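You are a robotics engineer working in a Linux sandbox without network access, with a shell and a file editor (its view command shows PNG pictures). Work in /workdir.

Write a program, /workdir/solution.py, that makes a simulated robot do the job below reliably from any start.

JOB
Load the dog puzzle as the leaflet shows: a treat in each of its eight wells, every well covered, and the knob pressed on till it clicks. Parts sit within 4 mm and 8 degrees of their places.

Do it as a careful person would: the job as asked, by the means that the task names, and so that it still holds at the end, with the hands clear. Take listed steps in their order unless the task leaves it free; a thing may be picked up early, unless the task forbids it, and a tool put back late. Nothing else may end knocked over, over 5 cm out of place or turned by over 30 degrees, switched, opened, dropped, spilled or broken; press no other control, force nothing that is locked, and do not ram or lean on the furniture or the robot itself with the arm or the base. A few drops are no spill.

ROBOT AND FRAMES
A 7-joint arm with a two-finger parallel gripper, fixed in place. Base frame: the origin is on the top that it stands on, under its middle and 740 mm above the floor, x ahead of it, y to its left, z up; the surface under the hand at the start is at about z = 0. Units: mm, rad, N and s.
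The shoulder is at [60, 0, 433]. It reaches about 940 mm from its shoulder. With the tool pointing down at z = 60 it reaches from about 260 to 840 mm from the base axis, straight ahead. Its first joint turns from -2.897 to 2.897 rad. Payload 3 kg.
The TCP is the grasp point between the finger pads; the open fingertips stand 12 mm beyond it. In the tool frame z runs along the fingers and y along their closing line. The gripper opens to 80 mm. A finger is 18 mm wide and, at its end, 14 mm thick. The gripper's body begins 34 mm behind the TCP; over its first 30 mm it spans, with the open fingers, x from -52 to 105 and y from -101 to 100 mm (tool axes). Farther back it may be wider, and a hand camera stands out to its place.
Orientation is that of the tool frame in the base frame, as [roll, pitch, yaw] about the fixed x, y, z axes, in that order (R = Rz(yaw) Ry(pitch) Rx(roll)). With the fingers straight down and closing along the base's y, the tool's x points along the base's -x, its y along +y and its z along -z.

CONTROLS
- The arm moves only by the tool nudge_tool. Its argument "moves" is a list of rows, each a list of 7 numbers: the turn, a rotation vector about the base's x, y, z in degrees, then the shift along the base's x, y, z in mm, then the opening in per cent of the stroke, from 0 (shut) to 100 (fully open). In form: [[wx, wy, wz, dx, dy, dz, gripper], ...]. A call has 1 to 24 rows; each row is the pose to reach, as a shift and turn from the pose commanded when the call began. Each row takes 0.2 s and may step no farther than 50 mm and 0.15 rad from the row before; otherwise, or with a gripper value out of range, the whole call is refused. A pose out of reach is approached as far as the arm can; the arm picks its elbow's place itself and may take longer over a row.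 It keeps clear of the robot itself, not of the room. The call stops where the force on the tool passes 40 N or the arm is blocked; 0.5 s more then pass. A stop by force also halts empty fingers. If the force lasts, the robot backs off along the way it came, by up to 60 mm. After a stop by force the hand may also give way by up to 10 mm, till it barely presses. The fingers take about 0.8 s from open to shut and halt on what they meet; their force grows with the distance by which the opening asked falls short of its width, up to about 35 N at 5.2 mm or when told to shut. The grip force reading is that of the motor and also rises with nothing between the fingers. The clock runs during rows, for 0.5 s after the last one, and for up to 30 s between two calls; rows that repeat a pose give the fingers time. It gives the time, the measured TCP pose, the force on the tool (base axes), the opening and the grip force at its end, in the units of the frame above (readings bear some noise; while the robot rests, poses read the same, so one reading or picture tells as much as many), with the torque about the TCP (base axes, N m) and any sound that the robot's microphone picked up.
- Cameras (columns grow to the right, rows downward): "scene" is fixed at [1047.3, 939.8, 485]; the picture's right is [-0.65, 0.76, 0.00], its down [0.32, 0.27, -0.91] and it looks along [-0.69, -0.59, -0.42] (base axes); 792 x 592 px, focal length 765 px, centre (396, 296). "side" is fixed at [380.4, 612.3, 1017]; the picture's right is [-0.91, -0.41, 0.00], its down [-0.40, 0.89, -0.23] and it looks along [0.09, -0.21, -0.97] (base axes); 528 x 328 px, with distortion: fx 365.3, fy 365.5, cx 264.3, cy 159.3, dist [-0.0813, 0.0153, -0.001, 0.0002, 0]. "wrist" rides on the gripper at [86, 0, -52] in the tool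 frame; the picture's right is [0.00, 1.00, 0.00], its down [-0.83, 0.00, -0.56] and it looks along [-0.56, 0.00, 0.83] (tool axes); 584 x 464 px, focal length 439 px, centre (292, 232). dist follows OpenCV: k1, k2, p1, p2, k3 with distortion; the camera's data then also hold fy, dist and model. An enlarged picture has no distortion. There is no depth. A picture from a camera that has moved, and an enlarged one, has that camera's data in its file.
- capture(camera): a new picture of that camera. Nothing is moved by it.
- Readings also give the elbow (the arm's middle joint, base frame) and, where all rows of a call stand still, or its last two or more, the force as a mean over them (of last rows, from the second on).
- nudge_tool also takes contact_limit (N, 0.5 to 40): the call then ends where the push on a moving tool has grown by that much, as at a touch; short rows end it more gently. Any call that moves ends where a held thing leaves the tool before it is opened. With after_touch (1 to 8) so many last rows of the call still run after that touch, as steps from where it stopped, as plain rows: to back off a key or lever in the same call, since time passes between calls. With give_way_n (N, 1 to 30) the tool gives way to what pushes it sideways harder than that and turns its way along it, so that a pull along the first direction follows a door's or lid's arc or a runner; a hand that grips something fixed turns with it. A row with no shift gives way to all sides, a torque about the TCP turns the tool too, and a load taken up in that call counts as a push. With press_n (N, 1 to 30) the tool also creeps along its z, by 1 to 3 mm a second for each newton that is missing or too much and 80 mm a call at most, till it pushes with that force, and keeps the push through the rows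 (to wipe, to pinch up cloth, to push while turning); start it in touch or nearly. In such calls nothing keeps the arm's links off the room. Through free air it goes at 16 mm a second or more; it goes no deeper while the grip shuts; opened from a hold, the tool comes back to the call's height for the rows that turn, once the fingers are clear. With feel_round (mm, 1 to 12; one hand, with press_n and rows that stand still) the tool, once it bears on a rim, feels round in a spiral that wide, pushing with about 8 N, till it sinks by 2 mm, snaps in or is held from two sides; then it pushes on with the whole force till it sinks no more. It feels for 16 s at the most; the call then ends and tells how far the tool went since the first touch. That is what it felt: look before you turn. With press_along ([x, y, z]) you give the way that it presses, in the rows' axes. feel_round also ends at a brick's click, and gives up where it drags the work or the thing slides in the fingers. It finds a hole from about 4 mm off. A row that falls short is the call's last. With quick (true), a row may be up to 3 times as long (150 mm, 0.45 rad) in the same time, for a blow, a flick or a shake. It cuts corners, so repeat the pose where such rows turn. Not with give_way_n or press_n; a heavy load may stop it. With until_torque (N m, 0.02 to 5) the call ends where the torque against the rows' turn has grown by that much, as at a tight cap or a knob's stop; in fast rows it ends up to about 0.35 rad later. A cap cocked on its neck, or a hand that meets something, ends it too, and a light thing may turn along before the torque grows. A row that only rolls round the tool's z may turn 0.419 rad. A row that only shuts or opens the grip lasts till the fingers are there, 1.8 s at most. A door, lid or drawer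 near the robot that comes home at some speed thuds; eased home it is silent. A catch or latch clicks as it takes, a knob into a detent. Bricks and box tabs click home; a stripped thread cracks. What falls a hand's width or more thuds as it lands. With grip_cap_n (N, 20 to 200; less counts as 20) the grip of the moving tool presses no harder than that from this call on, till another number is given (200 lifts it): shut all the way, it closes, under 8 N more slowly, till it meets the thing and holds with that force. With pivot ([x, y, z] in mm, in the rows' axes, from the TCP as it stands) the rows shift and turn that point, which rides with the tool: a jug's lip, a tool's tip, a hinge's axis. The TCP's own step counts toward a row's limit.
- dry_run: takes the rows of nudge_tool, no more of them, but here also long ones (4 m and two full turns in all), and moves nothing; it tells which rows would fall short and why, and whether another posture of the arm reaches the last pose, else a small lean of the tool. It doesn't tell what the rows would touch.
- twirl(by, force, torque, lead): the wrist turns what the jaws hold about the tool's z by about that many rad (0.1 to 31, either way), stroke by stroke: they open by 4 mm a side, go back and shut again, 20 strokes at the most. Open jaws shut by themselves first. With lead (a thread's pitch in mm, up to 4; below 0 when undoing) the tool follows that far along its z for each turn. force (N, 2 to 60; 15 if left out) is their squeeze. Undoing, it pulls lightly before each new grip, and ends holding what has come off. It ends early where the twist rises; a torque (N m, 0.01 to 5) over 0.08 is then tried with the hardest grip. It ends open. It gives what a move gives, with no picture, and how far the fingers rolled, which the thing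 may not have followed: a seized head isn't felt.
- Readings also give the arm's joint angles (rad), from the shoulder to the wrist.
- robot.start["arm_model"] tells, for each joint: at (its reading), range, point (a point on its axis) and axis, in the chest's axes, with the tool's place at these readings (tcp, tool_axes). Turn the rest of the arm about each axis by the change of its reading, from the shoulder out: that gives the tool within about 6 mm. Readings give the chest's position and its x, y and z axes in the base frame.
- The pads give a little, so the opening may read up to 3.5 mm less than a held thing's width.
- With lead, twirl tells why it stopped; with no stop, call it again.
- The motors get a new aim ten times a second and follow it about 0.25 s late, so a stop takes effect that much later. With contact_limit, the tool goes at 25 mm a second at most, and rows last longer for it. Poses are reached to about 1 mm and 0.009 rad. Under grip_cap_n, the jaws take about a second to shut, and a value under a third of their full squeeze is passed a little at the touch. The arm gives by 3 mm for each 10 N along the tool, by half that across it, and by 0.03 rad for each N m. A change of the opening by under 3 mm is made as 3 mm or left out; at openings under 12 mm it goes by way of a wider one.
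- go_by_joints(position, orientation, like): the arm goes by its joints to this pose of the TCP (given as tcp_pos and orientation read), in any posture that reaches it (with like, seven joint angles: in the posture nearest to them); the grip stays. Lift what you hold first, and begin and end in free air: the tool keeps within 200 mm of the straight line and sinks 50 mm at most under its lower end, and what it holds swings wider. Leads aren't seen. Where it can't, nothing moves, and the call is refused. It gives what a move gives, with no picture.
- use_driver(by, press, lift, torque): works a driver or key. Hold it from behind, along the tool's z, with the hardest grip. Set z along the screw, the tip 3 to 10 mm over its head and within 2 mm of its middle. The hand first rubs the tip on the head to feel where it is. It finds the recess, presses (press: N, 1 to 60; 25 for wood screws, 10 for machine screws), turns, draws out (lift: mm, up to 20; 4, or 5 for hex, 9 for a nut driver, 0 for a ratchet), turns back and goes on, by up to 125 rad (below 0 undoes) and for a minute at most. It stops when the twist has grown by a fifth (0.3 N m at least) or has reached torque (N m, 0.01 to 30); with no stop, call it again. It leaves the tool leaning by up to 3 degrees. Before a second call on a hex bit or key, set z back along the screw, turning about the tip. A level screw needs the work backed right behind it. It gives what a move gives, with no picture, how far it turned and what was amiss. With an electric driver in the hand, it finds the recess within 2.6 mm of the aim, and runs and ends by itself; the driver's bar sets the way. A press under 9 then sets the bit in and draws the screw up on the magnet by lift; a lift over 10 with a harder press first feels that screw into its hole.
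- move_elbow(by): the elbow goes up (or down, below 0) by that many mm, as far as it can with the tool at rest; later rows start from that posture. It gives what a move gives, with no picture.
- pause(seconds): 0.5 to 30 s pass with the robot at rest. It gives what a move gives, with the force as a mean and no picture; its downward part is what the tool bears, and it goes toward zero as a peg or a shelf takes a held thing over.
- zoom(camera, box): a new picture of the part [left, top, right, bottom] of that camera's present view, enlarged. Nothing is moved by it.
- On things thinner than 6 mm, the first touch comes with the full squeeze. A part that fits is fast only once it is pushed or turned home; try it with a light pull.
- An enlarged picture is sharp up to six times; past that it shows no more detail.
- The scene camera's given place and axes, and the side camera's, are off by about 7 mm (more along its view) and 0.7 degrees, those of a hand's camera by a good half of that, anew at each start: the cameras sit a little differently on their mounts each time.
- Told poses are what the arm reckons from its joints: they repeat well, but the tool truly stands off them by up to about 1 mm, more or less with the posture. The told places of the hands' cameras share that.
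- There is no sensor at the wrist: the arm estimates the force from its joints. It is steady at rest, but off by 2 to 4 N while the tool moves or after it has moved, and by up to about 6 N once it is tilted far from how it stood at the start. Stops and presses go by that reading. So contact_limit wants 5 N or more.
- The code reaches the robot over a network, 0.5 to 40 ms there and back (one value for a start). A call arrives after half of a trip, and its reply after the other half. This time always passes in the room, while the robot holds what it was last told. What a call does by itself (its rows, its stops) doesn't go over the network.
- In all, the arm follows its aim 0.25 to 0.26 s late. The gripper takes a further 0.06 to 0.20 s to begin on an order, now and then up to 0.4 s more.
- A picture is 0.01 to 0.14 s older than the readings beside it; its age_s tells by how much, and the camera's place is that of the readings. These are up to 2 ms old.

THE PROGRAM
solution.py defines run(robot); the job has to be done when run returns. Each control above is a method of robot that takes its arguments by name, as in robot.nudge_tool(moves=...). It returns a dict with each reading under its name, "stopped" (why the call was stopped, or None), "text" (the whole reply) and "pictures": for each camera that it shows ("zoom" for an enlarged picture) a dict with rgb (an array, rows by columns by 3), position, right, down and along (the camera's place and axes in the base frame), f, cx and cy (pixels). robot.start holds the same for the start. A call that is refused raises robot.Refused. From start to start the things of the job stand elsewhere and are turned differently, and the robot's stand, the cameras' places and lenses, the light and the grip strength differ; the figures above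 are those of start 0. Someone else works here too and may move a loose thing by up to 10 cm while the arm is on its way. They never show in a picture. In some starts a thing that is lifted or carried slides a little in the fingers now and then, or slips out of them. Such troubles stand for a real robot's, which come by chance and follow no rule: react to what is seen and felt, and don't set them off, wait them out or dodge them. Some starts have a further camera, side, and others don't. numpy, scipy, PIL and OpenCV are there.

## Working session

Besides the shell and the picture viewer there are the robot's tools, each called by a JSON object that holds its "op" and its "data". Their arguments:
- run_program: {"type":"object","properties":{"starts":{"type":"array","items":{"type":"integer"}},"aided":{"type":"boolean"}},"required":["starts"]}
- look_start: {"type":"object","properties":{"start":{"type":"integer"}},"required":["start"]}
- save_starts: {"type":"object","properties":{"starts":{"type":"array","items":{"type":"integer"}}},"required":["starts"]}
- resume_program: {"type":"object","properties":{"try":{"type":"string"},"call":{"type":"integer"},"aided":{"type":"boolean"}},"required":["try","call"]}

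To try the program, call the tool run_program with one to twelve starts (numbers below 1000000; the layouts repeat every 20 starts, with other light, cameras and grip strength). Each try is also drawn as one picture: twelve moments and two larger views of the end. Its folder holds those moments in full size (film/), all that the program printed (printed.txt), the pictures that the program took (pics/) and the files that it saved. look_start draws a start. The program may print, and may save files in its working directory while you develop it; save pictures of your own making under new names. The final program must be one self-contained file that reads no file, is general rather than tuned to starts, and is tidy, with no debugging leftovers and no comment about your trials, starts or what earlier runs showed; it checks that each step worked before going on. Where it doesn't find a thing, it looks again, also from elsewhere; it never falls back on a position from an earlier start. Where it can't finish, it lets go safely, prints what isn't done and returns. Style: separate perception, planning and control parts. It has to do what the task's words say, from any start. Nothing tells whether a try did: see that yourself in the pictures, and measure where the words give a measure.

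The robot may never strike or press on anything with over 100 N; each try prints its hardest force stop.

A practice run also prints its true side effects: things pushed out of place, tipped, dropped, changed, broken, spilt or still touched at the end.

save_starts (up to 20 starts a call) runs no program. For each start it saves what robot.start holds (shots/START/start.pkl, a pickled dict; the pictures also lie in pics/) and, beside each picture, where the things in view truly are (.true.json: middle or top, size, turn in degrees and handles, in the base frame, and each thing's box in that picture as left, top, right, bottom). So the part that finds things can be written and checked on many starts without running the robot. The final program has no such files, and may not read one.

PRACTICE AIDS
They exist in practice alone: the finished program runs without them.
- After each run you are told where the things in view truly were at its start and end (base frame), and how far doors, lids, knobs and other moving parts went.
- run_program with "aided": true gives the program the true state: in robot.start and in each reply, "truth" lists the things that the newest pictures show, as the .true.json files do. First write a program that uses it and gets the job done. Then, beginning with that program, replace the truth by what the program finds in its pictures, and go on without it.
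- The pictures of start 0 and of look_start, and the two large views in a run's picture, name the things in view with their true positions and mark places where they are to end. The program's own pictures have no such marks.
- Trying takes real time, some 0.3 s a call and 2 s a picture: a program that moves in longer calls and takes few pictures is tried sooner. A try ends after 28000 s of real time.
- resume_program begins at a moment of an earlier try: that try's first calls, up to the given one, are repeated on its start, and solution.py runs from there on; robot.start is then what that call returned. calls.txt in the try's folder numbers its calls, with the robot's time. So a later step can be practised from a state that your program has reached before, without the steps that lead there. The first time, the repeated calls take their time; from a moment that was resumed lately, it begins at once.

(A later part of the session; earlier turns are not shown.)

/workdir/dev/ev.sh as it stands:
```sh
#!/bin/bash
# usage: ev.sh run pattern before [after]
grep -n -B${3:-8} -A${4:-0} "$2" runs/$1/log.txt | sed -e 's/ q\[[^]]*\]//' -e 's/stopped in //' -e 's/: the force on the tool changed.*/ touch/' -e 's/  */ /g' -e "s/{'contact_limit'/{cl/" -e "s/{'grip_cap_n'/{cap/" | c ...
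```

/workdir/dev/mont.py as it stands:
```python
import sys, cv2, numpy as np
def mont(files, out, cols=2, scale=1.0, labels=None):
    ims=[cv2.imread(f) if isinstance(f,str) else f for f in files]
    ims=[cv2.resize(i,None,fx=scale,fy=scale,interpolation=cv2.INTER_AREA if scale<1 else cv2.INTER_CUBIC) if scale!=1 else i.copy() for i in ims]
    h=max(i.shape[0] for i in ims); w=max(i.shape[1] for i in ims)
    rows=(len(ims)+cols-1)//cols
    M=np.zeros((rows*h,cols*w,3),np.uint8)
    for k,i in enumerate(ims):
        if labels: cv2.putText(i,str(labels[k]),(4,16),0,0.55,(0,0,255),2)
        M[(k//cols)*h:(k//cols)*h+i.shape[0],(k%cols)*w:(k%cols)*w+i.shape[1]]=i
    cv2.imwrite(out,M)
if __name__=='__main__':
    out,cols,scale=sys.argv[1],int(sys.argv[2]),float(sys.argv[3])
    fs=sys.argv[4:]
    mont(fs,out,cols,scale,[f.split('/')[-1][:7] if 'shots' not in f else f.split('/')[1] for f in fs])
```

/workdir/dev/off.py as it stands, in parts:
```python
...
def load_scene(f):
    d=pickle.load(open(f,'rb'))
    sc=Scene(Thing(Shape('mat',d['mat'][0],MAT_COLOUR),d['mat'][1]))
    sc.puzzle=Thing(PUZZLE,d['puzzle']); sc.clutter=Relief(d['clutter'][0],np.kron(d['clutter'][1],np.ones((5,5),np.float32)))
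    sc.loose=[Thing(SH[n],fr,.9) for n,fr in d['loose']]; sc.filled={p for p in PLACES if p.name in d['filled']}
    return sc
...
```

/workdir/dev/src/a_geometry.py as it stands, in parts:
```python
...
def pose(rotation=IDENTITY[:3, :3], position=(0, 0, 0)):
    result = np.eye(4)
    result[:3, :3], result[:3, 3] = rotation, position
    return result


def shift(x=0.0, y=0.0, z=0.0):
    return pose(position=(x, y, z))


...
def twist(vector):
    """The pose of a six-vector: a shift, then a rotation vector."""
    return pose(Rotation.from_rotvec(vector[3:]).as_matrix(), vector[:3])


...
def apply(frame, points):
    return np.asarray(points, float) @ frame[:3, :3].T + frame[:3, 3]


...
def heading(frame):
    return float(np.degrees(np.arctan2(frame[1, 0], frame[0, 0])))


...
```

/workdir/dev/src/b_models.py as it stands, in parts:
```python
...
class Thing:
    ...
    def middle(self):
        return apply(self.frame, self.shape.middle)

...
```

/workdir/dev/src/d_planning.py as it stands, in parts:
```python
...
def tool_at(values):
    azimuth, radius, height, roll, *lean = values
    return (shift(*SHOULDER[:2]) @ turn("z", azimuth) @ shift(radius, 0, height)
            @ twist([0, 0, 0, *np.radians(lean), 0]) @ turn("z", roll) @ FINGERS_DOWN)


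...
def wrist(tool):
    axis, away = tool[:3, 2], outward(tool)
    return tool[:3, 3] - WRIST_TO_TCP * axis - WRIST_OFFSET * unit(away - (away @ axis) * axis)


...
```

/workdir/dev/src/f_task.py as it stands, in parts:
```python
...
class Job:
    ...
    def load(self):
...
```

View /workdir/start0/pics/000_scene.png

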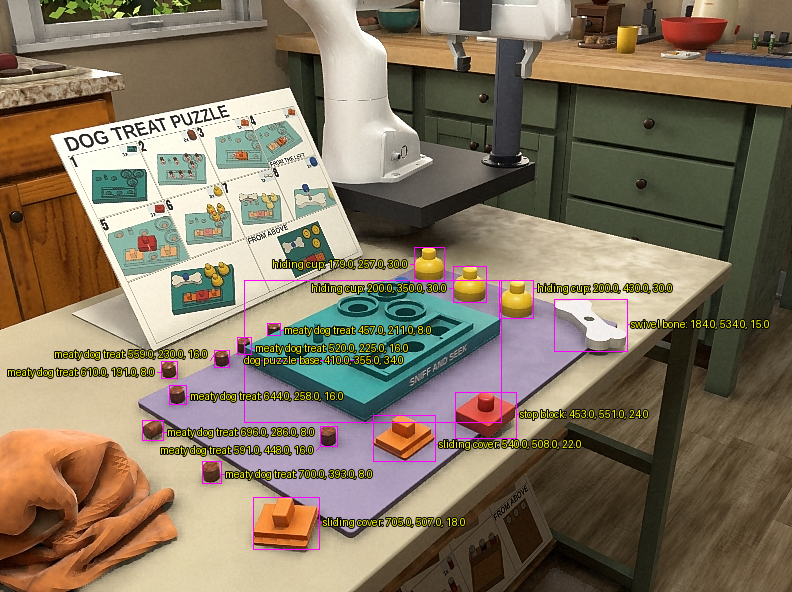

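```bash
cd /workdir && ls runs | tail -30; for s in 40 43 44 46 51 52; do echo "== $s"; grep -c . runs/013_start$s/log.txt; grep MISHAP runs/013_start$s/log.txt | uniq -c; done; grep -n "^plan" runs/013_start46/log.txt | awk 'NR%3==0' | cut -c1-170
```

```text
006_start0
007_start20
007_start21
007_start22
007_start23
007_start24
007_start25
007_start26
007_start27
007_start28
007_start29
008_start22
009_start22
010_start22
011_start22
012_start20
012_start23
012_start24
012_start26
012_start31
012_start32
013_start40
013_start43
013_start44
013_start46
013_start51
013_start52
014_start46
015_start46
016_start46
== 40
638
      1 MISHAP the slider has moved
== 43
767
      1 MISHAP the arm did not get through (None)
      1 MISHAP the left slider does not sit right
      1 MISHAP the cup has moved
== 44
861
      3 MISHAP the fingers met something
      1 MISHAP the stop block does not sit right
== 46
682
      1 MISHAP the left slider does not sit right
      1 MISHAP the stop block slipped out
== 51
789
      9 MISHAP no way was found to take a treat
== 52
676
      1 MISHAP the fingers met something
59:plan treat 1 [708. 388.  16.] cost 1.0/1.9  [ 31. 756.  25. 119.   0.   0.] [ 10. 369.  47. 113.   0.  -0.] 34.6
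90:plan treat 2 [746. 221.   8.] cost 0.0/1.4  [ 18. 721.  17. -18.  -0.  -0.] [ 21. 385.  46.  25.   0.  -0.] 34.6
120:plan treat 3 [690.  38.   8.] cost 0.0/5.7  [  3. 631.  18.  87.   0.  -0.] [ 14. 475.  56.  89.   1.  -0.] 34.6
150:plan treat 4 [653. 382.  16.] cost 0.0/5.7  [ 33. 706.  25.  -3.  -0.  -0.] [ 20. 488.  57.   1.   0.  -0.] 34.6
182:plan treat 5 [699. 156.  16.] cost 0.0/5.7  [ 14. 658.  26. -44.  -0.  -0.] [ 26. 507.  57. -51.   0.  -0.] 34.6
213:plan treat 6 [692. 196.  16.] cost 0.0/4.1  [ 17. 662.  26.  -2.  -0.  -0.] [ 31. 386.  54.  -4.   0.  -0.] 34.6
244:plan treat 7 [692. 109.  16.] cost 0.0/4.1  [ 10. 642.  26. -10.  -0.  -0.] [ 38. 418.  54. -10.   0.  -0.] 34.6
274:plan treat 8 [793. 276.   8.] cost 5.6/11.6  [ 21. 783.  18. -51.  -8.  -6.] [ 31. 451.  55. -10.  -1. -10.] 34.6
303:plan left slider [614. 127.  21.] cost 0.6/0.8  [ 13. 569.  32. -23.   1.   4.] [ 20. 488.  58. -17.   1.  -0.] 32
378:plan left slider [522. 122.  46.] cost 0.9/2.2  [ 15. 478.  57. 167.   0.   0.] [ 15. 478.  58. 165.   0.  -0.] 32
400:plan right slider [799. 376.  13.] cost 18.2/23.5  [ 27. 827.  26.  25.  11. -24.] [ 15. 477.  58. -33. -14. -22.] 32
432:plan stop block [480. 365.  23.] cost 0.0/1.0  [ 41. 557.  37. -26.  -0.  -0.] [ 15. 478.  63.  53.   0.  -0.] 36
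488:plan stop block [497. 316.  23.] cost 0.0/1.5  [ 36. 539.  37. 114.   0.   0.] [ 15. 478.  63.  -4.   1.  -0.] 36
521:plan cup 1 [269. 135.  30.] cost 2.1/3.4  [ 33. 249.  51.  -3.   1.  10.] [ 25. 372.  76.   6.  -1.   9.] 39
551:plan cup 2 [250. 280.  30.] cost 0.0/0.2  [ 56. 339.  50.   4.   0.  -0.] [ 33. 402.  76.  10.   0.  -1.] 39
580:plan cup 3 [270. 209.  30.] cost 0.0/0.1  [ 45. 296.  51.  15.   0.  -0.] [ 25. 438.  76.  17.   1.  -0.] 39
609:plan bone [286. 377.  15.] cost 0.0/2.3  [ 59. 439.  23. -64.  -0.  -0.] [  9. 367.  47.  81.   1.  -0.] 48
640:plan knob [400. 357.  16.] cost 0.0/0.2  [ 46. 493.  23.  74.   0.  -0.] [  9. 367.  62.  80.   1.  -0.] 41.6
```

```bash
cd /workdir && W=200 dev/ev.sh 013_start46 "seated left slider" 12 2 | head -80
```

```text
24- mv t36 [479.5 158.2 315.3] e[ 0.2 -0.2 -0.4] 0.3 F[-1.7, -2.3, -1.3] w65.9 
25- mv t38 [512.1 113.6 315.3] e[ 0.5 0.2 -0.1] 0.2 F[-1.7, -2.4, -2.0] w65.9 
26- view 9 (real 31)
27-calibrated puzzle [458.5 165.9 33.7] h92.8 t0.5 sc 0.92 [-4.8 -1.5 4. ]
28-well 0.0 0.0
29-well 0.0 0.0
30-well 0.0 0.0
31-well 0.0 0.0
32-well 0.0 0.0
33-well 0.0 0.0
34-well 0.0 0.0
35-well 0.0 0.0
36:seated left slider slider [520.7 114.3 50.5] h92.0 t0.6 sc 0.04 d[-0.2 -1.2 -0. ] r[ 0. -0.2 -0.8]
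37-seated right slider slider [515.2 223. 51.4] h91.9 t0.6 sc 0.05 d[-0.6 1.3 0. ] r[-0. -0.2 -0.9]
38-seated stop block stop block [517.3 168.7 54.2] h92.9 t0.5 sc 0.03 d[-1.1 0.1 -0. ] r[ 0. -0. 0.1]
--
342- view 61 (real 357)
343- mv t307 [283.6 434. 488.4] e[ 0.1 -0.2 0.1] 0.2 F[0.7, -2.2, -2.1] w65.7 
344-elbow [ 0.67 0.2 0.45 1.65 -0.02 1.9 0.12] [ 0.67 0.2 0.45 1.65 -0.02 1.9 0.12] None [ 0.3 -0.3 0.1]
345- view 62 (real 359)
346-located puzzle [463. 121.9 32.8] h89.8 t0.5 sc 0.91 d[ 5. -43.9 -0.1] r[-0.2 -0.1 -3. ]
347- mv t314 [401.6 246.3 354.2] e[-0. -0.2 0.1] 0.4 F[-0.5, -1.0, -1.2] w65.7 
348- mv t316 [415.3 185.6 313.3] e[-0.1 -0.6 -0.2] 0.3 F[-1.7, -1.7, -1.7] w65.7 
349- view 63 (real 366)
350- mv t320 [481.5 109.2 313.3] e[0.1 0. 0. ] 0.2 F[-0.4, 0.1, -2.7] w65.7 
351- mv t323 [510.7 58.2 313.3] e[ 0.3 -0.1 -0.1] 0.1 F[-0.9, -0.5, -2.2] w65.7 
352- view 64 (real 371)
353-puzzle puzzle [462.8 122.2 32.4] h89.8 t0.5 sc 0.91 d[-0.2 0.4 -0.4] r[ 0. -0. 0.]
354:seated left slider slider [523.9 121.6 49.9] h90.7 t2.5 sc 0.41 d[ 1.3 52.9 0.8] r[ 1.8 -1. 0.9]
355-seated right slider slider [523.9 121.6 49.9] h90.7 t2.5 sc 0.41 d[ 0.9 -53.5 -0.1] r[ 1.8 -1. 0.9]
356-seated stop block stop block [521.7 123.5 52.8] h89.9 t0.8 sc 0.06 d[-1. 1.6 0. ] r[ 0.2 -0.3 0.1]
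357-seated cup 1 cup [397.2 159.8 56.8] h89.7 t0.7 sc 0.06 d[ 0.3 1.6 -0. ] r[ 0.2 0. -0. ]
358-seated cup 2 cup [397.2 218.2 57.3] h89.8 t0.6 sc 0.05 d[ 0.1 -1.1 -0. ] r[0.1 0.3 0. ]
359-seated cup 3 cup [453.6 188.6 57.2] h89.8 t0.6 sc 0.06 d[-1.4 0.1 -0. ] r[ 0.1 0.3 -0. ]
360-seated bone bone [422.5 59. 38.8] h89.9 t0.7 sc 0.00 d[-0. 0.7 -0. ] r[0.2 0. 0.1]
361-seated knob knob [423. 58.3 55.4] h89.8 t0.6 sc 0.02 d[ 0.5 0.1 -0. ] r[ 0. -0. 0.]
362:seated left slider slider [524.3 121.7 50.4] h91.6 t2.8 sc 0.47 d[ 1.7 53. 1.2] r[ 2.2 -0.7 1.8]
363-seated right slider slider [524.3 121.7 50.4] h91.6 t2.8 sc 0.47 d[ 1.3 -53.4 0.3] r[ 2.2 -0.7 1.8]
364-found cup [269. 135. 30.] t1 0.92; [251. 281. 30.] t1 0.90; [271. 209. 30.] t2 0.88; [331. -82. 19.] t10 0.13;
--
377-part slider [522.3 122.1 45.7] h91.4 t1.0 sc 0.95 d[-0.2 0. -0.2] r[ 0.4 0.9 -0. ] [] [0.95]
378-plan left slider [522. 122. 46.] cost 0.9/2.2 [ 15. 478. 57. 167. 0. 0.] [ 15. 478. 58. 165. 0. -0.] 32
379- mv t340 [522.3 122.1 81.2] e[0.1 0.2 0.4] 0.2 F[0.0, -2.1, -2.2] w31.7 
380- mv t341 [522.3 122.2 81.2] e[0.1 0.1 0.4] 0.2 F[0.0, -2.1, -2.3] w31.7 {cap: 200} 
381- mv t343 [522.3 122.1 57.2] e[0.1 0.3 0.1] 0.2 F[-0.9, -2.0, -0.8] w31.7 {cl: 8} 
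382- mv t344 [522.3 122.1 57.2] e[0.1 0.3 0.1] 0.2 F[-0.8, -1.8, -0.6] w13.4 {cap: 200} 
383- mv t345 [522.4 122.4 57.9] e[ 0. 0. -0.6] 0.2 F[-0.9, -1.8, -0.6] w13.4 
384- mv t349 [522.2 68.3 57.4] e[-0.2 0.3 -0.3] 0.2 F[0.4, -0.8, 0.7] w13.4 {cl: 10} 
385- mv t350 [522.2 68.3 57.4] e[-0.2 0.4 -0.4] 0.2 F[0.3, -0.8, 0.8] w24.6 {cap: 200} 
386- mv t352 [522.2 68.3 137.4] e[-0. 0.2 -0.3] 0.2 F[-0.6, -0.8, -2.3] w24.6 
387- view 67 (real 408)
388-puzzle puzzle [462.2 122.1 32.3] h89.9 t0.5 sc 0.95 d[-0.6 -0.2 -0.1] r[ 0. -0. 0.1]
389:seated left slider slider [522.4 68.8 49.1] h90.6 t1.6 sc 0.92 d[0.4 0.2 0.1] r[0.1 1.6 0.8]
390-dry would fall short: row 14, 15, 16 (row 14: joint 7 at its end (1 is at the shoulder); short by 12.0 mm and 1.082 rad; another posture of the arm reache
391-plan right slider [799. 375. 14.] cost 16.6/25.9 [ 27. 825. 26. 134. -30. -29.] [ 15. 479. 58. 74. -40. 11.] 40
--
455- mv t422 [342.8 398.7 488.4] e[-0.5 -0.5 -0. ] 0.1 F[0.6, -1.7, -1.0] w65.7 
456- view 81 (real 471)
457- mv t423 [283. 435. 488.4] e[ 0. -0.3 -0.1] 0.1 F[0.2, -4.7, -0.8] w65.7 
458- view 82 (real 473)
459-located puzzle [462.9 121.9 32.6] h89.8 t0.7 sc 0.97 d[ 0.5 -0.2 -0.3] r[ 0.1 -0. -0. ]
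460- mv t428 [415.2 185.6 313. ] e[-0.1 -0.4 -0.2] 0.3 F[-1.4, -0.4, -2.0] w65.7 
461- view 83 (real 477)
462- mv t433 [481.4 109.2 313. ] e[0.3 0.4 0. ] 0.2 F[-1.3, -1.5, -1.6] w65.7 
463- mv t436 [510.6 58.2 313. ] e[-0. 0.5 -0.3] 0.3 F[-1.2, 0.3, -1.8] w65.7 
464-elbow [ 0.81 -0.15 -0.66 2.56 -0.4 0.65 -1.75] [ 0.81 -0.15 -0.66 2.56 -0.4 0.65 -1.75] None [-0. 0.3 -0.3]
465- view 84 (real 483)
466-puzzle puzzle [462.8 121.9 32.3] h89.8 t0.7 sc 0.97 d[-0.1 -0. -0.2] r[ 0. -0. -0.]
467:seated left slider slider [522.1 69.3 48.8] h90.8 t1.5 sc 0.81 d[-0.4 1.1 -0.1] r[-1.9 -0.6 1. ]
468-seated right slider slider [522.6 174.1 50.1] h90.0 t2.8 sc 0.81 d[-0.3 -0.5 -0. ] r[ 1.8 -1.1 0.2]
469-seated stop block stop block [521.4 121.8 52.8] h89.6 t0.7 sc 0.05 d[-1.3 0.4 0. ] r[ 0. 0. -0.2]
--
663- mv t600 [422.2 57.6 142. ] e[ 0.3 -0.7 0. ] 0.2 F[-1.5, -0.2, -3.2] w33.2 
664- view 114 (real 683)
665-puzzle puzzle [462.6 122.2 32.5] h89.8 t0.7 sc 0.95 d[ 0. 0. -0.1] r[-0. -0. 0.]
666-seated knob knob [422.4 57.9 55.5] h88.8 t0.4 sc 0.93 d[ 0. -0.1 0.2] r[-0.9 0.3 -1. ]
667- mv t604 [420. 159.7 278.7] e[ 0.1 -0.1 -0.5] 0.1 F[-0.1, -1.8, -2.3] w33.2 
668- mv t606 [414.8 185.9 312.9] e[ 0.2 -0.7 -0.1] 0.2 F[1.1, -2.2, -2.2] w33.2 
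669-elbow [-0.11 -0.27 0.55 2.65 0.44 0.8 1.03] [-0.11 -0.27 0.55 2.65 0.44 0.8 1.03] None [ 0.1 -0.7 -0.2]
670- view 115 (real 688)
```

```bash
cd /workdir && sed -n 303,334p runs/013_start46/log.txt | sed -e 's/ q\[[^]]*\]//' -e 's/  */ /g' | cut -c1-190; echo; grep -n -A32 "^plan left slider" runs/013_start43/log.txt | sed -n 9,48p | sed -e 's/ q\[[^]]*\]//' -e 's/  */ /g' | cut -c1-190
```

```text
plan left slider [614. 127. 21.] cost 0.6/0.8 [ 13. 569. 32. -23. 1. 4.] [ 20. 488. 58. -17. 1. -0.] 32
 mv t265 [614.8 126.8 56.4] e[-0.3 0.3 0.1] 0.3 F[0.2, -0.2, -1.1] w32.1 
 mv t266 [614.8 126.8 56.4] e[-0.3 0.3 0.1] 0.3 F[0.2, -0.1, -1.1] w32.1 {'grip_cap_n': 200} 
 mv t268 [614.8 126.8 32.4] e[-0.2 0.3 -0.2] 0.3 F[-1.6, -2.1, -0.3] w32.1 {'contact_limit': 8} 
 mv t270 [614.8 126.8 32.4] e[-0.1 0.2 -0.2] 0.3 F[-1.1, -1.1, -1.1] w13.4 {'grip_cap_n': 200} 
 mv t271 [614.8 126.8 80.4] e[-0.1 0.3 -0.4] 0.3 F[0.3, -1.5, -1.3] w13.4 
 mv t273 [517.9 168.6 117.7] e[-0.1 0. 0.5] 0.2 F[-0.5, -1.7, -3.0] w13.4 
 view 52 (real 315)
held slider [ 1.6 0.2 12. ] h90.4 t179.6 sc 0.90 d[1.7 0.2 0.7] r[-0. -0.2 0.4] 0.9 0.94 
puzzle puzzle [458. 165.8 32.8] h92.8 t0.6 sc 0.95 d[-0.2 -0.2 -0.1] r[-0. 0. -0.]
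 mv t274 [519.6 168.3 73.8] e[-0.2 -0.1 -0.4] 0.3 F[-1.0, -2.4, -3.2] w13.4 
 view 53 (real 317)
held slider [ 1.5 0.2 11.5] h90.2 t179.5 sc 0.90 d[-0.1 0.1 -0.5] r[ 0. -0.1 -0.1] 0.9 0.93 
puzzle puzzle [458. 165.8 33. ] h92.8 t0.6 sc 0.80 d[ 0. -0. 0.2] r[0. 0. 0.]
 mv t276 [519.5 168.2 72.5] e[ 0.1 -0. -0.2] 0.3 F[-0.8, -2.3, -3.7] w13.4 
 mv t278 [519.5 168.2 55.5] e[0.6 0.4 3.3] 0.3 F[1.4, -0.2, -1.4] w13.4 {'contact_limit': 7.0} STOP stopped in row 8: the force on the tool changed by as much as was asked; the commanded pos
gap [0.6 0.4 0.8]
 mv t278 [520.1 168.6 59.4] e[ 0.1 0.4 -0.1] 0.2 F[-2.1, -0.9, -2.4] w13.4 
 mv t282 [522.7 114.5 58.8] e[1. 6.7 1.2] 0.7 F[-2.7, -1.1, -1.0] w13.4 {'contact_limit': 10} STOP stopped in row 15: the force on the tool changed by as much as was asked; the commanded pos
 mv t283 [522.4 121.1 58.9] e[1.3 0.1 1.1] 0.7 F[-1.1, -1.7, -1.0] w24.6 {'grip_cap_n': 200} 
 mv t285 [522.4 121.1 138.9] e[ 0.6 -0.4 0.6] 0.7 F[-0.1, 0.2, -2.1] w24.6 
 view 54 (real 340)
puzzle puzzle [460.5 167.1 33. ] h91.5 t0.6 sc 0.36 d[2.5 1.3 0. ] r[ 0. -0. -1.3]
MISHAP the left slider does not sit right
 mv t286 [522.5 121.1 219. ] e[ 0.8 -0.4 1. ] 0.6 F[-1.5, -2.2, -2.2] w24.6 
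 mv t289 [350.3 86.9 487.9] e[0.9 0.1 0.3] 0.4 F[0.6, -2.3, -0.6] w65.7 
 view 55 (real 343)
 mv t291 [322.6 151.2 487.9] e[ 0.8 -0.1 0.3] 0.1 F[0.7, -3.0, -2.8] w65.7 
 view 56 (real 344)
 mv t295 [662.4 69.6 490. ] e[ 0.2 -0.6 0.3] 0.3 F[-1.0, -0.8, -1.4] w65.7 
 view 57 (real 348)
 mv t297 [650.4 138.5 490. ] e[ 0.1 0.5 -0.2] 0.2 F[-0.3, -2.8, -1.7] w65.7 

397:plan left slider [675. 54. 18.] cost 1.3/3.6 [ 5. 617. 30. 95. 1. -1.] [ 34. 479. 60. 146. -6. -8.] 40
398- mv t367 [674.7 52.2 54.1] e[ 0. -0.2 -0.3] 0.3 F[0.4, 1.4, -1.2] w40.0 
399- mv t369 [674.7 52.2 54.1] e[ 0. 0. -0.4] 0.3 F[0.4, 1.4, -1.2] w40.0 {'grip_cap_n': 200} 
400- mv t370 [674.7 52.2 30.1] e[ 0.3 0.3 -0.6] 0.3 F[0.6, 0.7, 0.9] w40.0 {'contact_limit': 8} 
401- mv t372 [674.7 52.2 30.1] e[ 0.4 0.2 -0.6] 0.3 F[0.9, 0.6, 1.0] w21.5 {'grip_cap_n': 200} 
402- mv t373 [674.7 52.2 78.1] e[-0.5 -0.1 0.1] 0.3 F[0.4, 0.8, -0.6] w21.5 
403- mv t377 [459.6 264.9 119. ] e[ 0.2 0.1 -0.1] 0.2 F[0.6, 1.0, -0.5] w21.5 
404- view 70 (real 445)
405-held slider [-1.7 0.7 11.2] h180.0 t170.0 sc 0.92 d[-0.2 0.7 -0. ] r[-0. -0. -0.] 0.92 0.92 
406-puzzle puzzle [460.3 204.8 34.2] h-180.0 t0.2 sc 0.96 d[ 0.1 -0. -0.1] r[0. 0. 0.]
407- mv t379 [459.9 265.6 74.5] e[-0.3 0.1 -0.3] 0.2 F[0.7, 0.3, 0.8] w21.5 
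408- view 71 (real 447)
409-held slider [-1.5 0.5 11.3] h179.9 t169.9 sc 0.93 d[ 0.2 -0.2 0.1] r[ 0. -0. -0.1] 0.93 0.93 
410-puzzle puzzle [460.4 205. 34.3] h-179.9 t0.2 sc 0.95 d[0.1 0.1 0.1] r[ 0. -0. 0.]
411- mv t380 [459.7 265.4 73.7] e[-0. 0.4 0. ] 0.2 F[0.4, 2.0, 3.0] w21.5 
412- mv t382 [459.7 265.4 56.7] e[0.3 0.2 1.9] 0.2 F[-0.2, 2.2, 0.8] w21.5 {'contact_limit': 7.0} STOP stopped in row 8: the force on the tool changed by as much as was asked; the commanded 
413-gap [ 0.3 0.2 -0.6]
414- mv t383 [460. 265.6 59.2] e[ 0.1 0. -0.6] 0.2 F[-0.2, 2.2, 0.5] w21.5 
415- mv t385 [513.5 265.7 59.4] e[-37.9 0. -0.6] 0.3 F[1.4, 0.5, -1.5] w21.5 {'contact_limit': 10} STOP stopped in row 7: the force on the tool changed by as much as was asked; the commanded
416- mv t386 [475.6 265.6 59.2] e[ 0. 0.1 -0.4] 0.3 F[1.5, 0.4, -1.3] w32.2 {'grip_cap_n': 200} 
417- mv t388 [475.6 265.6 139.2] e[-0.2 0.3 0.1] 0.3 F[-0.4, 1.6, -1.2] w32.2 
418- view 72 (real 458)
419-puzzle puzzle [460.6 204.8 34.1] h179.9 t0.2 sc 0.96 d[ 0.3 -0.2 -0.2] r[ 0. 0. -0.1]
420-seated left slider slider [478.5 264.7 51.4] h179.8 t4.6 sc 0.59 d[-35.4 -0. 0.2] r[-0.2 4.8 -0.1]
421-MISHAP the left slider does not sit right
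422- mv t390 [475.6 265.7 219.2] e[-0.2 -0.3 0.1] 0.2 F[0.3, 0.1, -1.6] w32.2 
423- mv t394 [585.7 309.3 474. ] e[-0. -0.2 0. ] 0.2 F[-0.1, 2.3, -2.1] w66.2 
424- mv t396 [596.9 313.2 499.4] e[-0.1 -0. -0. ] 0.3 F[-0.4, 1.8, -0.6] w66.2 
425- view 73 (real 463)
426- mv t397 [558.3 371.6 499.4] e[ 0.2 0.4 -0.1] 0.2 F[-0.4, 0.5, -0.1] w66.2 
427- view 74 (real 465)
428- mv t400 [343.4 395.9 488.4] e[0.2 0.2 0.3] 0.4 F[0.9, 2.0, -0.8] w66.2 
429- view 75 (real 467)
--
463:plan left slider [476. 265. 51.] cost 1.2/1.3 [ 32. 493. 59. 57. -2. -2.] [ 33. 481. 59. 57. -0. -0.] 32
464- mv t439 [475.8 264.8 139. ] e[-0. 0.4 -0.6] 0.3 F[-0.7, 2.0, 2.3] w32.2 
465- view 83 (real 504)
466-part slider [476.7 265.4 51. ] h179.5 t1.8 sc 0.70 d[0.4 0.6 0. ] r[1.9 3.2 0.6] [] [0.7]
467:plan left slider [477. 265. 51.] cost 0.0/0.1 [ 32. 494. 59. 57. 0. -0.] [ 33. 481. 59. 57. -0. -0.] 32
468- mv t441 [476.7 265.4 83. ] e[ 0.1 0.1 -0.2] 0.2 F[1.2, 1.2, 0.2] w32.2 
```

```bash
cd /workdir && cat runs/013_start46/printed.txt | tail -20; ls runs/013_start46 runs/013_start46/film; for r in 014 015 016; do echo == $r; cat runs/${r}_start46/printed.txt | head -40 | cut -c1-200; done
```

```text
Looking again: the left slider does not sit right.
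Looking again: the stop block slipped out.
The puzzle is loaded.
runs/013_start46:
calls.txt
film
film.png
log.pkl
log.txt
pics
printed.txt
scene1.pkl
scene1.png
scene2.pkl
scene2.png
scene3.pkl
scene3.png
solution.py

runs/013_start46/film:
00_0s.png
01_29s.png
02_72s.png
03_98s.png
04_123s.png
05_154s.png
06_200s.png
07_251s.png
08_314s.png
09_394s.png
10_518s.png
11_615s.png
== 014
[654.1, 382.8, 25.1] 34.6
19.5 {'grip_cap_n': 20} 144.8 19.9 0.0 [0.1, -0.6, -1.4] None None
15.5 {'grip_cap_n': 20} 146.0 13.9 20.1 [0.0, -0.9, -1.1] stopped in row 3: the held thing left the tool; the commanded pose is now the measured one None
15.5 {'grip_cap_n': 20} 147.1 13.9 19.5 [-0.1, -0.9, -0.9] None None
19.5 {'grip_cap_n': 20} 148.2 19.7 0.1 [-0.1, -0.8, -1.3] None None
15 {'grip_cap_n': 20} 149.5 15.3 1.0 [-0.1, -0.8, -1.2] None None
19.5 {'grip_cap_n': 20} 150.8 19.3 0.1 [-0.1, -0.9, -1.3] None None
14.5 {'grip_cap_n': 20} 152.1 15.1 1.5 [-0.1, -0.9, -1.3] None None
19.5 {'grip_cap_n': 20} 153.4 19.1 0.0 [-0.1, -0.8, -1.3] None None
14 {'grip_cap_n': 20} 154.8 14.9 2.0 [-0.1, -0.8, -1.2] None None
19.5 {'grip_cap_n': 20} 156.1 18.9 0.0 [0.0, -0.8, -1.2] None None
13 {'grip_cap_n': 20} 157.4 14.7 4.0 [0.0, -0.8, -1.2] None None
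19.5 {'grip_cap_n': 20} 158.7 19.7 0.0 [-0.1, -0.9, -1.3] None None
26 {} 160.0 25.8 0.0 [-0.1, -0.8, -1.3] None None
== 015
17 {} -> 16.8 0.5 
16.5 {} -> 16.8 0.1 
16.2 {} -> 16.6 2.1 
15.9 {} -> 16.4 2.0 
15.6 {} -> 16.4 2.5 
15.3 {} -> 16.4 2.4 
15 {} -> 16.4 2.5 
-- [691.5, 196.3, 25.4]
15 {} -> 16.4 2.7 
15 {} -> 16.4 2.7 
14 {} -> 16.2 4.1 
-- [699.5, 155.7, 25.3]
16.2 {} -> 16.6 1.1 
15.8 {} -> 16.4 2.4 
15.4 {} -> 16.4 2.1 
15 {} -> 16.4 2.6 
14 {} -> 16.2 4.0 
-- [692.4, 108.7, 25.3]
16 {} -> 16.6 1.3 
15.5 {} -> 16.6 1.8 
== 016
14.5 {} -> 16.2 3.8 
14.5 {} -> 16.0 5.0 
14.5 {} -> 16.0 5.1 
14.5 {} -> 16.0 4.5 
14.5 {} -> 16.0 5.2 
14.5 {'grip_cap_n': 20} -> 16.2 3.3 
14.5 {'grip_cap_n': 20} -> 16.0 4.7 
14.5 {'grip_cap_n': 20} -> 16.0 4.7 
-- [692.3, 195.9, 25.1]
15.5 {} -> 16.4 2.2 
15.5 {} -> 16.4 2.4 
15.5 {} -> 16.4 2.8 
15.5 {} -> 16.4 2.9 
-- [698.6, 155.6, 25.8]
15.5 {'grip_cap_n': 20} -> 16.4 2.1 
15.5 {'grip_cap_n': 20} -> 16.4 2.5 
15.5 {'grip_cap_n': 20} -> 16.4 2.1 
15.5 {'grip_cap_n': 20} -> 16.4 2.4 
-- [692.6, 108.8, 25.2]
13 {} -> 15.8 6.6 
12 {} -> 15.3 9.7 
11 {} -> 15.1 12.3 
10 {} -> 14.9 15.0 
8 {} -> 14.7 15.8 
```

```bash
cd /workdir && python3 - <<'E'
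import pickle,numpy as np
np.set_printoptions(suppress=True,precision=3,linewidth=200)
s=pickle.load(open('shots/0/start.pkl','rb'))
m=s['arm_model']; print(type(m)); 
print(m if not isinstance(m,dict) else '\n'.join(f'{k}: {v}' for k,v in m.items()))
print([k for k in s])
E
grep -n -B9 MISHAP runs/013_start52/log.txt | sed -e 's/  */ /g' | cut -c1-260; echo; grep -n -B7 "MISHAP the arm" runs/013_start43/log.txt | sed -e 's/  */ /g' | cut -c1-260; cat dev/arm0.py | head -40
```

```text
<class 'dict'>
at: [1.21388, -0.35116, 0.02129, 2.70823, 0.00977, 0.78575, 1.22697]
range: [[-2.86234, 2.86234], [-1.72788, 1.72788], [-2.86234, 2.86234], [0.10472, 3.03687], [-2.86234, 2.86234], [-0.57596, 3.12414], [-3.64774, 2.07694]]
point: [[60.0, 0.0, 0.0], [60.0, 0.0, 0.0], [22.0, -101.9, 296.7], [47.4, -28.7, 325.1], [157.9, 281.9, 111.6], [157.9, 281.9, 111.6], [187.6, 364.7, 4.5]]
axis: [[0.0, 0.0, 1.0], [-0.937, 0.3494, 0.0], [-0.1202, -0.3224, 0.939], [-0.9437, 0.3306, -0.0073], [0.2385, 0.665, -0.7077], [-0.9415, 0.3372, -0.0004], [0.0, -0.0012, -1.0]]
slides: [False, False, False, False, False, False, False]
tcp: [187.6, 364.5, -95.5]
tool_axes: [[-1.0, 0.0, 0.0], [0.0, 1.0, -0.0012], [0.0, -0.0012, -1.0]]
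['stopped', 'text', 'clock', 'tcp_pos', 'orientation', 'force', 'wrist_torque', 'gripper_width', 'gripper_force', 'joint angles', 'elbow', 'chest position', 'chest axes', 'pictures', 'arm_model']
243-part treat [743.3 217.9 8. ] h-161.6 t90.0 sc 0.86 d[0.3 0.4 0.4] r[ 2.4 2.1 -1.2] [0.55, 0.86, 0.24, 0.73, 0.24] [0.87]
244-plan treat 7 [743. 218. 8.] cost 8.8/35.0 staged [ 18. 711. 15. 161. -13. -38.] [ 21. 647. 27. 159. 10. 26.] 34.6
245- mv t224 [736.4 218.1 38.9] e[-0. 0.3 -0.2] 0.1 F[0.9, 0.2, 0.6] w34.9 q[ 0.7 1.2 -0.4 1.7 0.1 -0.3 -2.6] 
246- view 41 (real 257)
247-part treat [743.2 218.3 8.3] h9.4 t90.0 sc 0.73 d[-0.1 0.4 0.3] r[ 0.1 0. -179.4] [0.51, 0.73, 0.25, 0.65, 0.25] [0.71]
248-plan treat 7 [743. 218. 8.] cost 8.7/34.9 staged [ 18. 711. 15. 161. -13. -38.] [ 21. 646. 27. 159. 10. 26.] 34.6
249- mv t227 [736.3 218.4 38.9] e[ 0.1 -0.3 -0.2] 0.3 F[1.0, 0.8, 0.3] w34.9 q[ 0.7 1.2 -0.4 1.7 0.1 -0.3 -2.6] 
250- mv t228 [736.3 218.4 38.9] e[ 0.1 -0.2 -0.2] 0.3 F[1.0, 0.9, 0.2] w34.9 q[ 0.7 1.2 -0.4 1.7 0.1 -0.3 -2.6] {'grip_cap_n': 200} 
251- mv t230 [736.3 218.4 14.9] e[1.6 0.5 7.2] 0.3 F[0.9, 0.4, 0.5] w34.9 q[ 0.7 1.3 -0.4 1.7 0.1 -0.3 -2.6] {'contact_limit': 8} STOP stopped in row 7: the arm was blocked (forearm on something outside); the commanded pose is now the measured o
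252:MISHAP the fingers met something

239-plan treat 7 [788. 378. 8.] cost 7.8/14.5 [ 27. 819. 19. 3. 1. -20.] [ 25. 334. 56. 2. 0. -20.] 34.6
240- mv t208 [787.2 377.1 42.5] e[-0.3 -0.1 0.3] 0.1 F[-1.2, 2.0, 1.2] w35.1 q[ 0.6 1.4 -0.2 0.9 0.3 0.5 -0.2] {'grip_cap_n': 200} 
241- mv t210 [787.2 377.2 18.6] e[ 0. -0. 0.2] 0.1 F[1.7, 2.1, 0.5] w35.1 q[ 0.6 1.5 -0.2 0.8 0.3 0.5 -0.2] {'contact_limit': 8} 
242- mv t212 [787.2 377.2 18.6] e[0. 0.1 0.1] 0.1 F[1.6, 2.0, 0.7] w15.2 q[ 0.6 1.5 -0.2 0.8 0.3 0.5 -0.2] {'grip_cap_n': 20} 
243- mv t213 [787.2 377.2 78.6] e[0.5 0.3 0.4] 0.1 F[2.7, 0.0, 0.3] w15.2 q[ 0.6 1.3 -0.2 1. 0.3 0.5 -0.2] 
244- mv t218 [449.9 183.1 96.5] e[-0.1 0.4 0.1] 0.2 F[1.0, 2.4, -0.5] w15.2 q[ 0.2 0.6 0.3 2.7 0.3 -0.5 -0.4] 
245- mv t219 [363.4 138.8 115.9] e[38.5 19.5 -8.4] 0.5 F[-0.4, 2.7, -1.1] w15.2 q[ 0.4 0.5 0. 2.8 0. -0.6 -0. ] 
246:MISHAP the arm did not get through (None)
import pickle, json
MOUNT=pose(np.column_stack([[0,1,0],[-0.8273,0,-0.5618],[-0.5618,0,0.8273]]),[86.4,0,-52])
LOG=open('log.txt','w')
def log(*a): print(*a,file=LOG,flush=True)
def hand(p,yaw,pitch=0): return shift(*p)@turn('z',yaw)@turn('x',180)@turn('y',pitch)
class Arm:
    def __init__(s,robot):
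        s.robot=robot; s.reading=robot.start; s.aim=s.tool; s.opening=80.; s.shots=[]
    @property
    def tool(s): return pose(Rotation.from_euler('xyz',s.reading['orientation']).as_matrix(),s.reading['tcp_pos'])
    def move(s,T,step=40,hold=1,tag='',**kw):
        while True:
            d=T[:3,3]-s.aim[:3,3]; w=rotation_between(s.aim,T)
            n=max(1,int(np.ceil(max(np.linalg.norm(d)/step,np.linalg.norm(w)/0.14))))
            m=min(n,24-hold)
            rows=[[*map(float,np.degrees(w*k/n)),*map(float,d*k/n),s.opening/0.8] for k in list(range(1,m+1))+[m]*hold]
            l=s.reading=s.robot.nudge_tool(moves=rows,**kw)
            want=pose(Rotation.from_rotvec(w*m/n).as_matrix()@s.aim[:3,:3],s.aim[:3,3]+d*m/n)
            log(tag,'want',want[:3,3].round(1),'err',(s.tool-want)[:3,3].round(2),np.degrees(rotation_between(want,s.tool)).round(2),'F',l['force'],'w',l['gripper_width'],l['gripper_force'],'q',l['joint angles'],'stop',l['stopped'],'t',l['clock'],{k:v for k,v in l.items() if k not in('tcp_pos','orientation','force','wrist_torque','gripper_width','gripper_force','joint angles','elbow','clock','stopped','text','pictures','truth','chest position','chest axes',"joints allow a turn about the tool's z of")})
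            if l['stopped'] or kw.get('press_n'): log('   TEXT',l['text']); s.aim=s.tool; return l
            s.aim=want
            if m==n: return l
    def grip(s,o,hold=3,**kw):
        s.opening=o; return s.move(s.aim,hold=hold,tag=f'grip{o}',**kw)
    def shot(s,tag='',box=None,cam='wrist'):
        r=s.robot.capture(camera=cam) if box is None else s.robot.zoom(camera=cam,box=[int(b) for b in box])
        s.shots.append(dict(tag=tag,pic=list(r['pictures'].values())[0],T=s.tool,w=s.reading['gripper_width'],truth=r.get('truth')))
        return r
    def save(s): pickle.dump(s.shots,open('log.pkl','wb'))
```

```bash
cd /workdir && cat > dev/fk.py <<'E'
exec(open('dev/off.py').read())
M=pickle.load(open('shots/0/start.pkl','rb'))['arm_model']
def fk(q):
    T=np.eye(4); pts=[]
    for a,p,ax,qq in zip(M['at'],M['point'],M['axis'],q):
        p=np.array(p)+(0,0,433); pts.append(apply(T,p))
        T=T@shift(*p)@twist([0,0,0,*(np.array(ax)*(qq-a))])@shift(*-p)
    return np.array(pts), T@pose(np.array(M['tool_axes']).T,np.array(M['tcp'])+(0,0,433))
E
python3 - <<'E'
exec(open('dev/fk.py').read())
pts,T=fk([0.7,1.28,-0.4,1.7,0.1,-0.3,-2.6]); print(pts,T[:3,3], wrist(T))
sc=load_scene('runs/013_start52/scene1.pkl'); print(sc.puzzle.middle, heading(sc.puzzle.frame)); print([(p.shape.name,p.middle.round()) for p in sc.loose])
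t=tool_at((18,711,22,161,-13,-38)); print(t[:3,3],wrist(t))
for q in ([0,0,0,0,0,0,0],[0,0,0,np.pi/2,0,np.pi/2,0]):
    pts,T=fk(q); print(pts.round(1),T.round(2))
E
grep -n "view 4[01]\|^plan treat 7" runs/013_start52/log.txt | head; tail -5 runs/013_start52/calls.txt
```

```text
[[ 60.    0.  433. ]
 [ 60.    0.  433. ]
 [291.5 195.  523.6]
 [328.9 184.5 450.8]
 [529.9 154.4 114.7]
 [529.9 154.4 114.7]
 [653.2 198.3  69.2]] [711.7 193.9 -11.8] [523.5 170.6 109.2]
[458.8 304.1  34. ] 179.99264467666694
[('cup', array([263., 209.,  31.])), ('cup', array([249., 299.,  31.])), ('cup', array([269., 376.,  31.])), ('stop block', array([484., 520.,  22.])), ('slider', array([683., 415.,  21.])), ('slider', array([589., 457.,  21.])), ('bone', array([299., 464.,  16.])), ('knob', array([414., 461.,  17.])), ('treat', array([576., 135.,   8.])), ('treat', array([743., 218.,   8.])), ('treat', array([768., 340.,   8.])), ('treat', array([788., 203.,   8.])), ('treat', array([767., 439.,   7.])), ('treat', array([700., 328.,  16.])), ('treat', array([662., 156.,   8.])), ('treat', array([626., 268.,  15.]))]
[736.2 219.7  22. ] [540.8 186.8 128.4]
[[  60.     0.   433. ]
 [  60.     0.   433. ]
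 [  59.9    0.   749. ]
 [ 142.5    0.   749. ]
 [  60.    -0.  1133. ]
 [  60.    -0.  1133. ]
 [ -28.1   -0.  1240. ]] [[   1.     0.    -0.   -28.1]
 [  -0.     1.    -0.    -0.1]
 [   0.     0.     1.  1340. ]
 [   0.     0.     0.     1. ]]
[[ 60.    0.  433. ]
 [ 60.    0.  433. ]
 [ 59.9   0.  749. ]
 [142.5   0.  749. ]
 [526.5  -0.  831.5]
 [526.5  -0.  831.5]
 [614.6  -0.  724.5]] [[ -1.   -0.    0.  614.6]
 [ -0.    1.    0.   -0.1]
 [ -0.    0.   -1.  624.5]
 [  0.    0.    0.    1. ]]
239:plan treat 7 [743. 218.   8.] cost 9.2/36.8 staged [ 18. 715.  15. 162. -12. -38.] [ 21. 649.  23. 159.  10.  26.] 34.6
242: view 40 (real 253)
244:plan treat 7 [743. 218.   8.] cost 8.8/35.0 staged [ 18. 711.  15. 161. -13. -38.] [ 21. 647.  27. 159.  10.  26.] 34.6
246: view 41 (real 257)
248:plan treat 7 [743. 218.   8.] cost 8.7/34.9 staged [ 18. 711.  15. 161. -13. -38.] [ 21. 646.  27. 159.  10.  26.] 34.6
299:plan treat 7 [662. 156.   8.] cost 10.4/39.4 staged [ 15. 622.  15.  74. -33.   9.] [ 21. 632.  23.  19.   9. -26.] 34.6
303:plan treat 7 [663. 157.   8.] cost 12.9/41.4 staged [ 15. 623.  15.  76. -33.   8.] [ 21. 632.  23.  19.   9. -26.] 34.6
307:plan treat 7 [663. 157.   8.] cost 12.9/41.4 staged [ 15. 623.  15.  76. -33.   8.] [ 21. 632.  23.  19.   9. -26.] 34.6
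323:plan treat 7 [649. 227.  16.] cost 0.3/4.3  [ 21. 631.  25.  24.   0.  -0.] [ 38. 385.  55.  24.   0.   0.] 34.6
327:plan treat 7 [649. 227.  16.] cost 0.0/4.1  [ 21. 631.  25.  24.   0.  -0.] [ 38. 385.  55.  18.   0.   0.] 34.6
514 599.4 s nudge_tool
515 599.5 s capture
516 604.2 s nudge_tool
517 607.0 s nudge_tool
518 607.0 s capture
```

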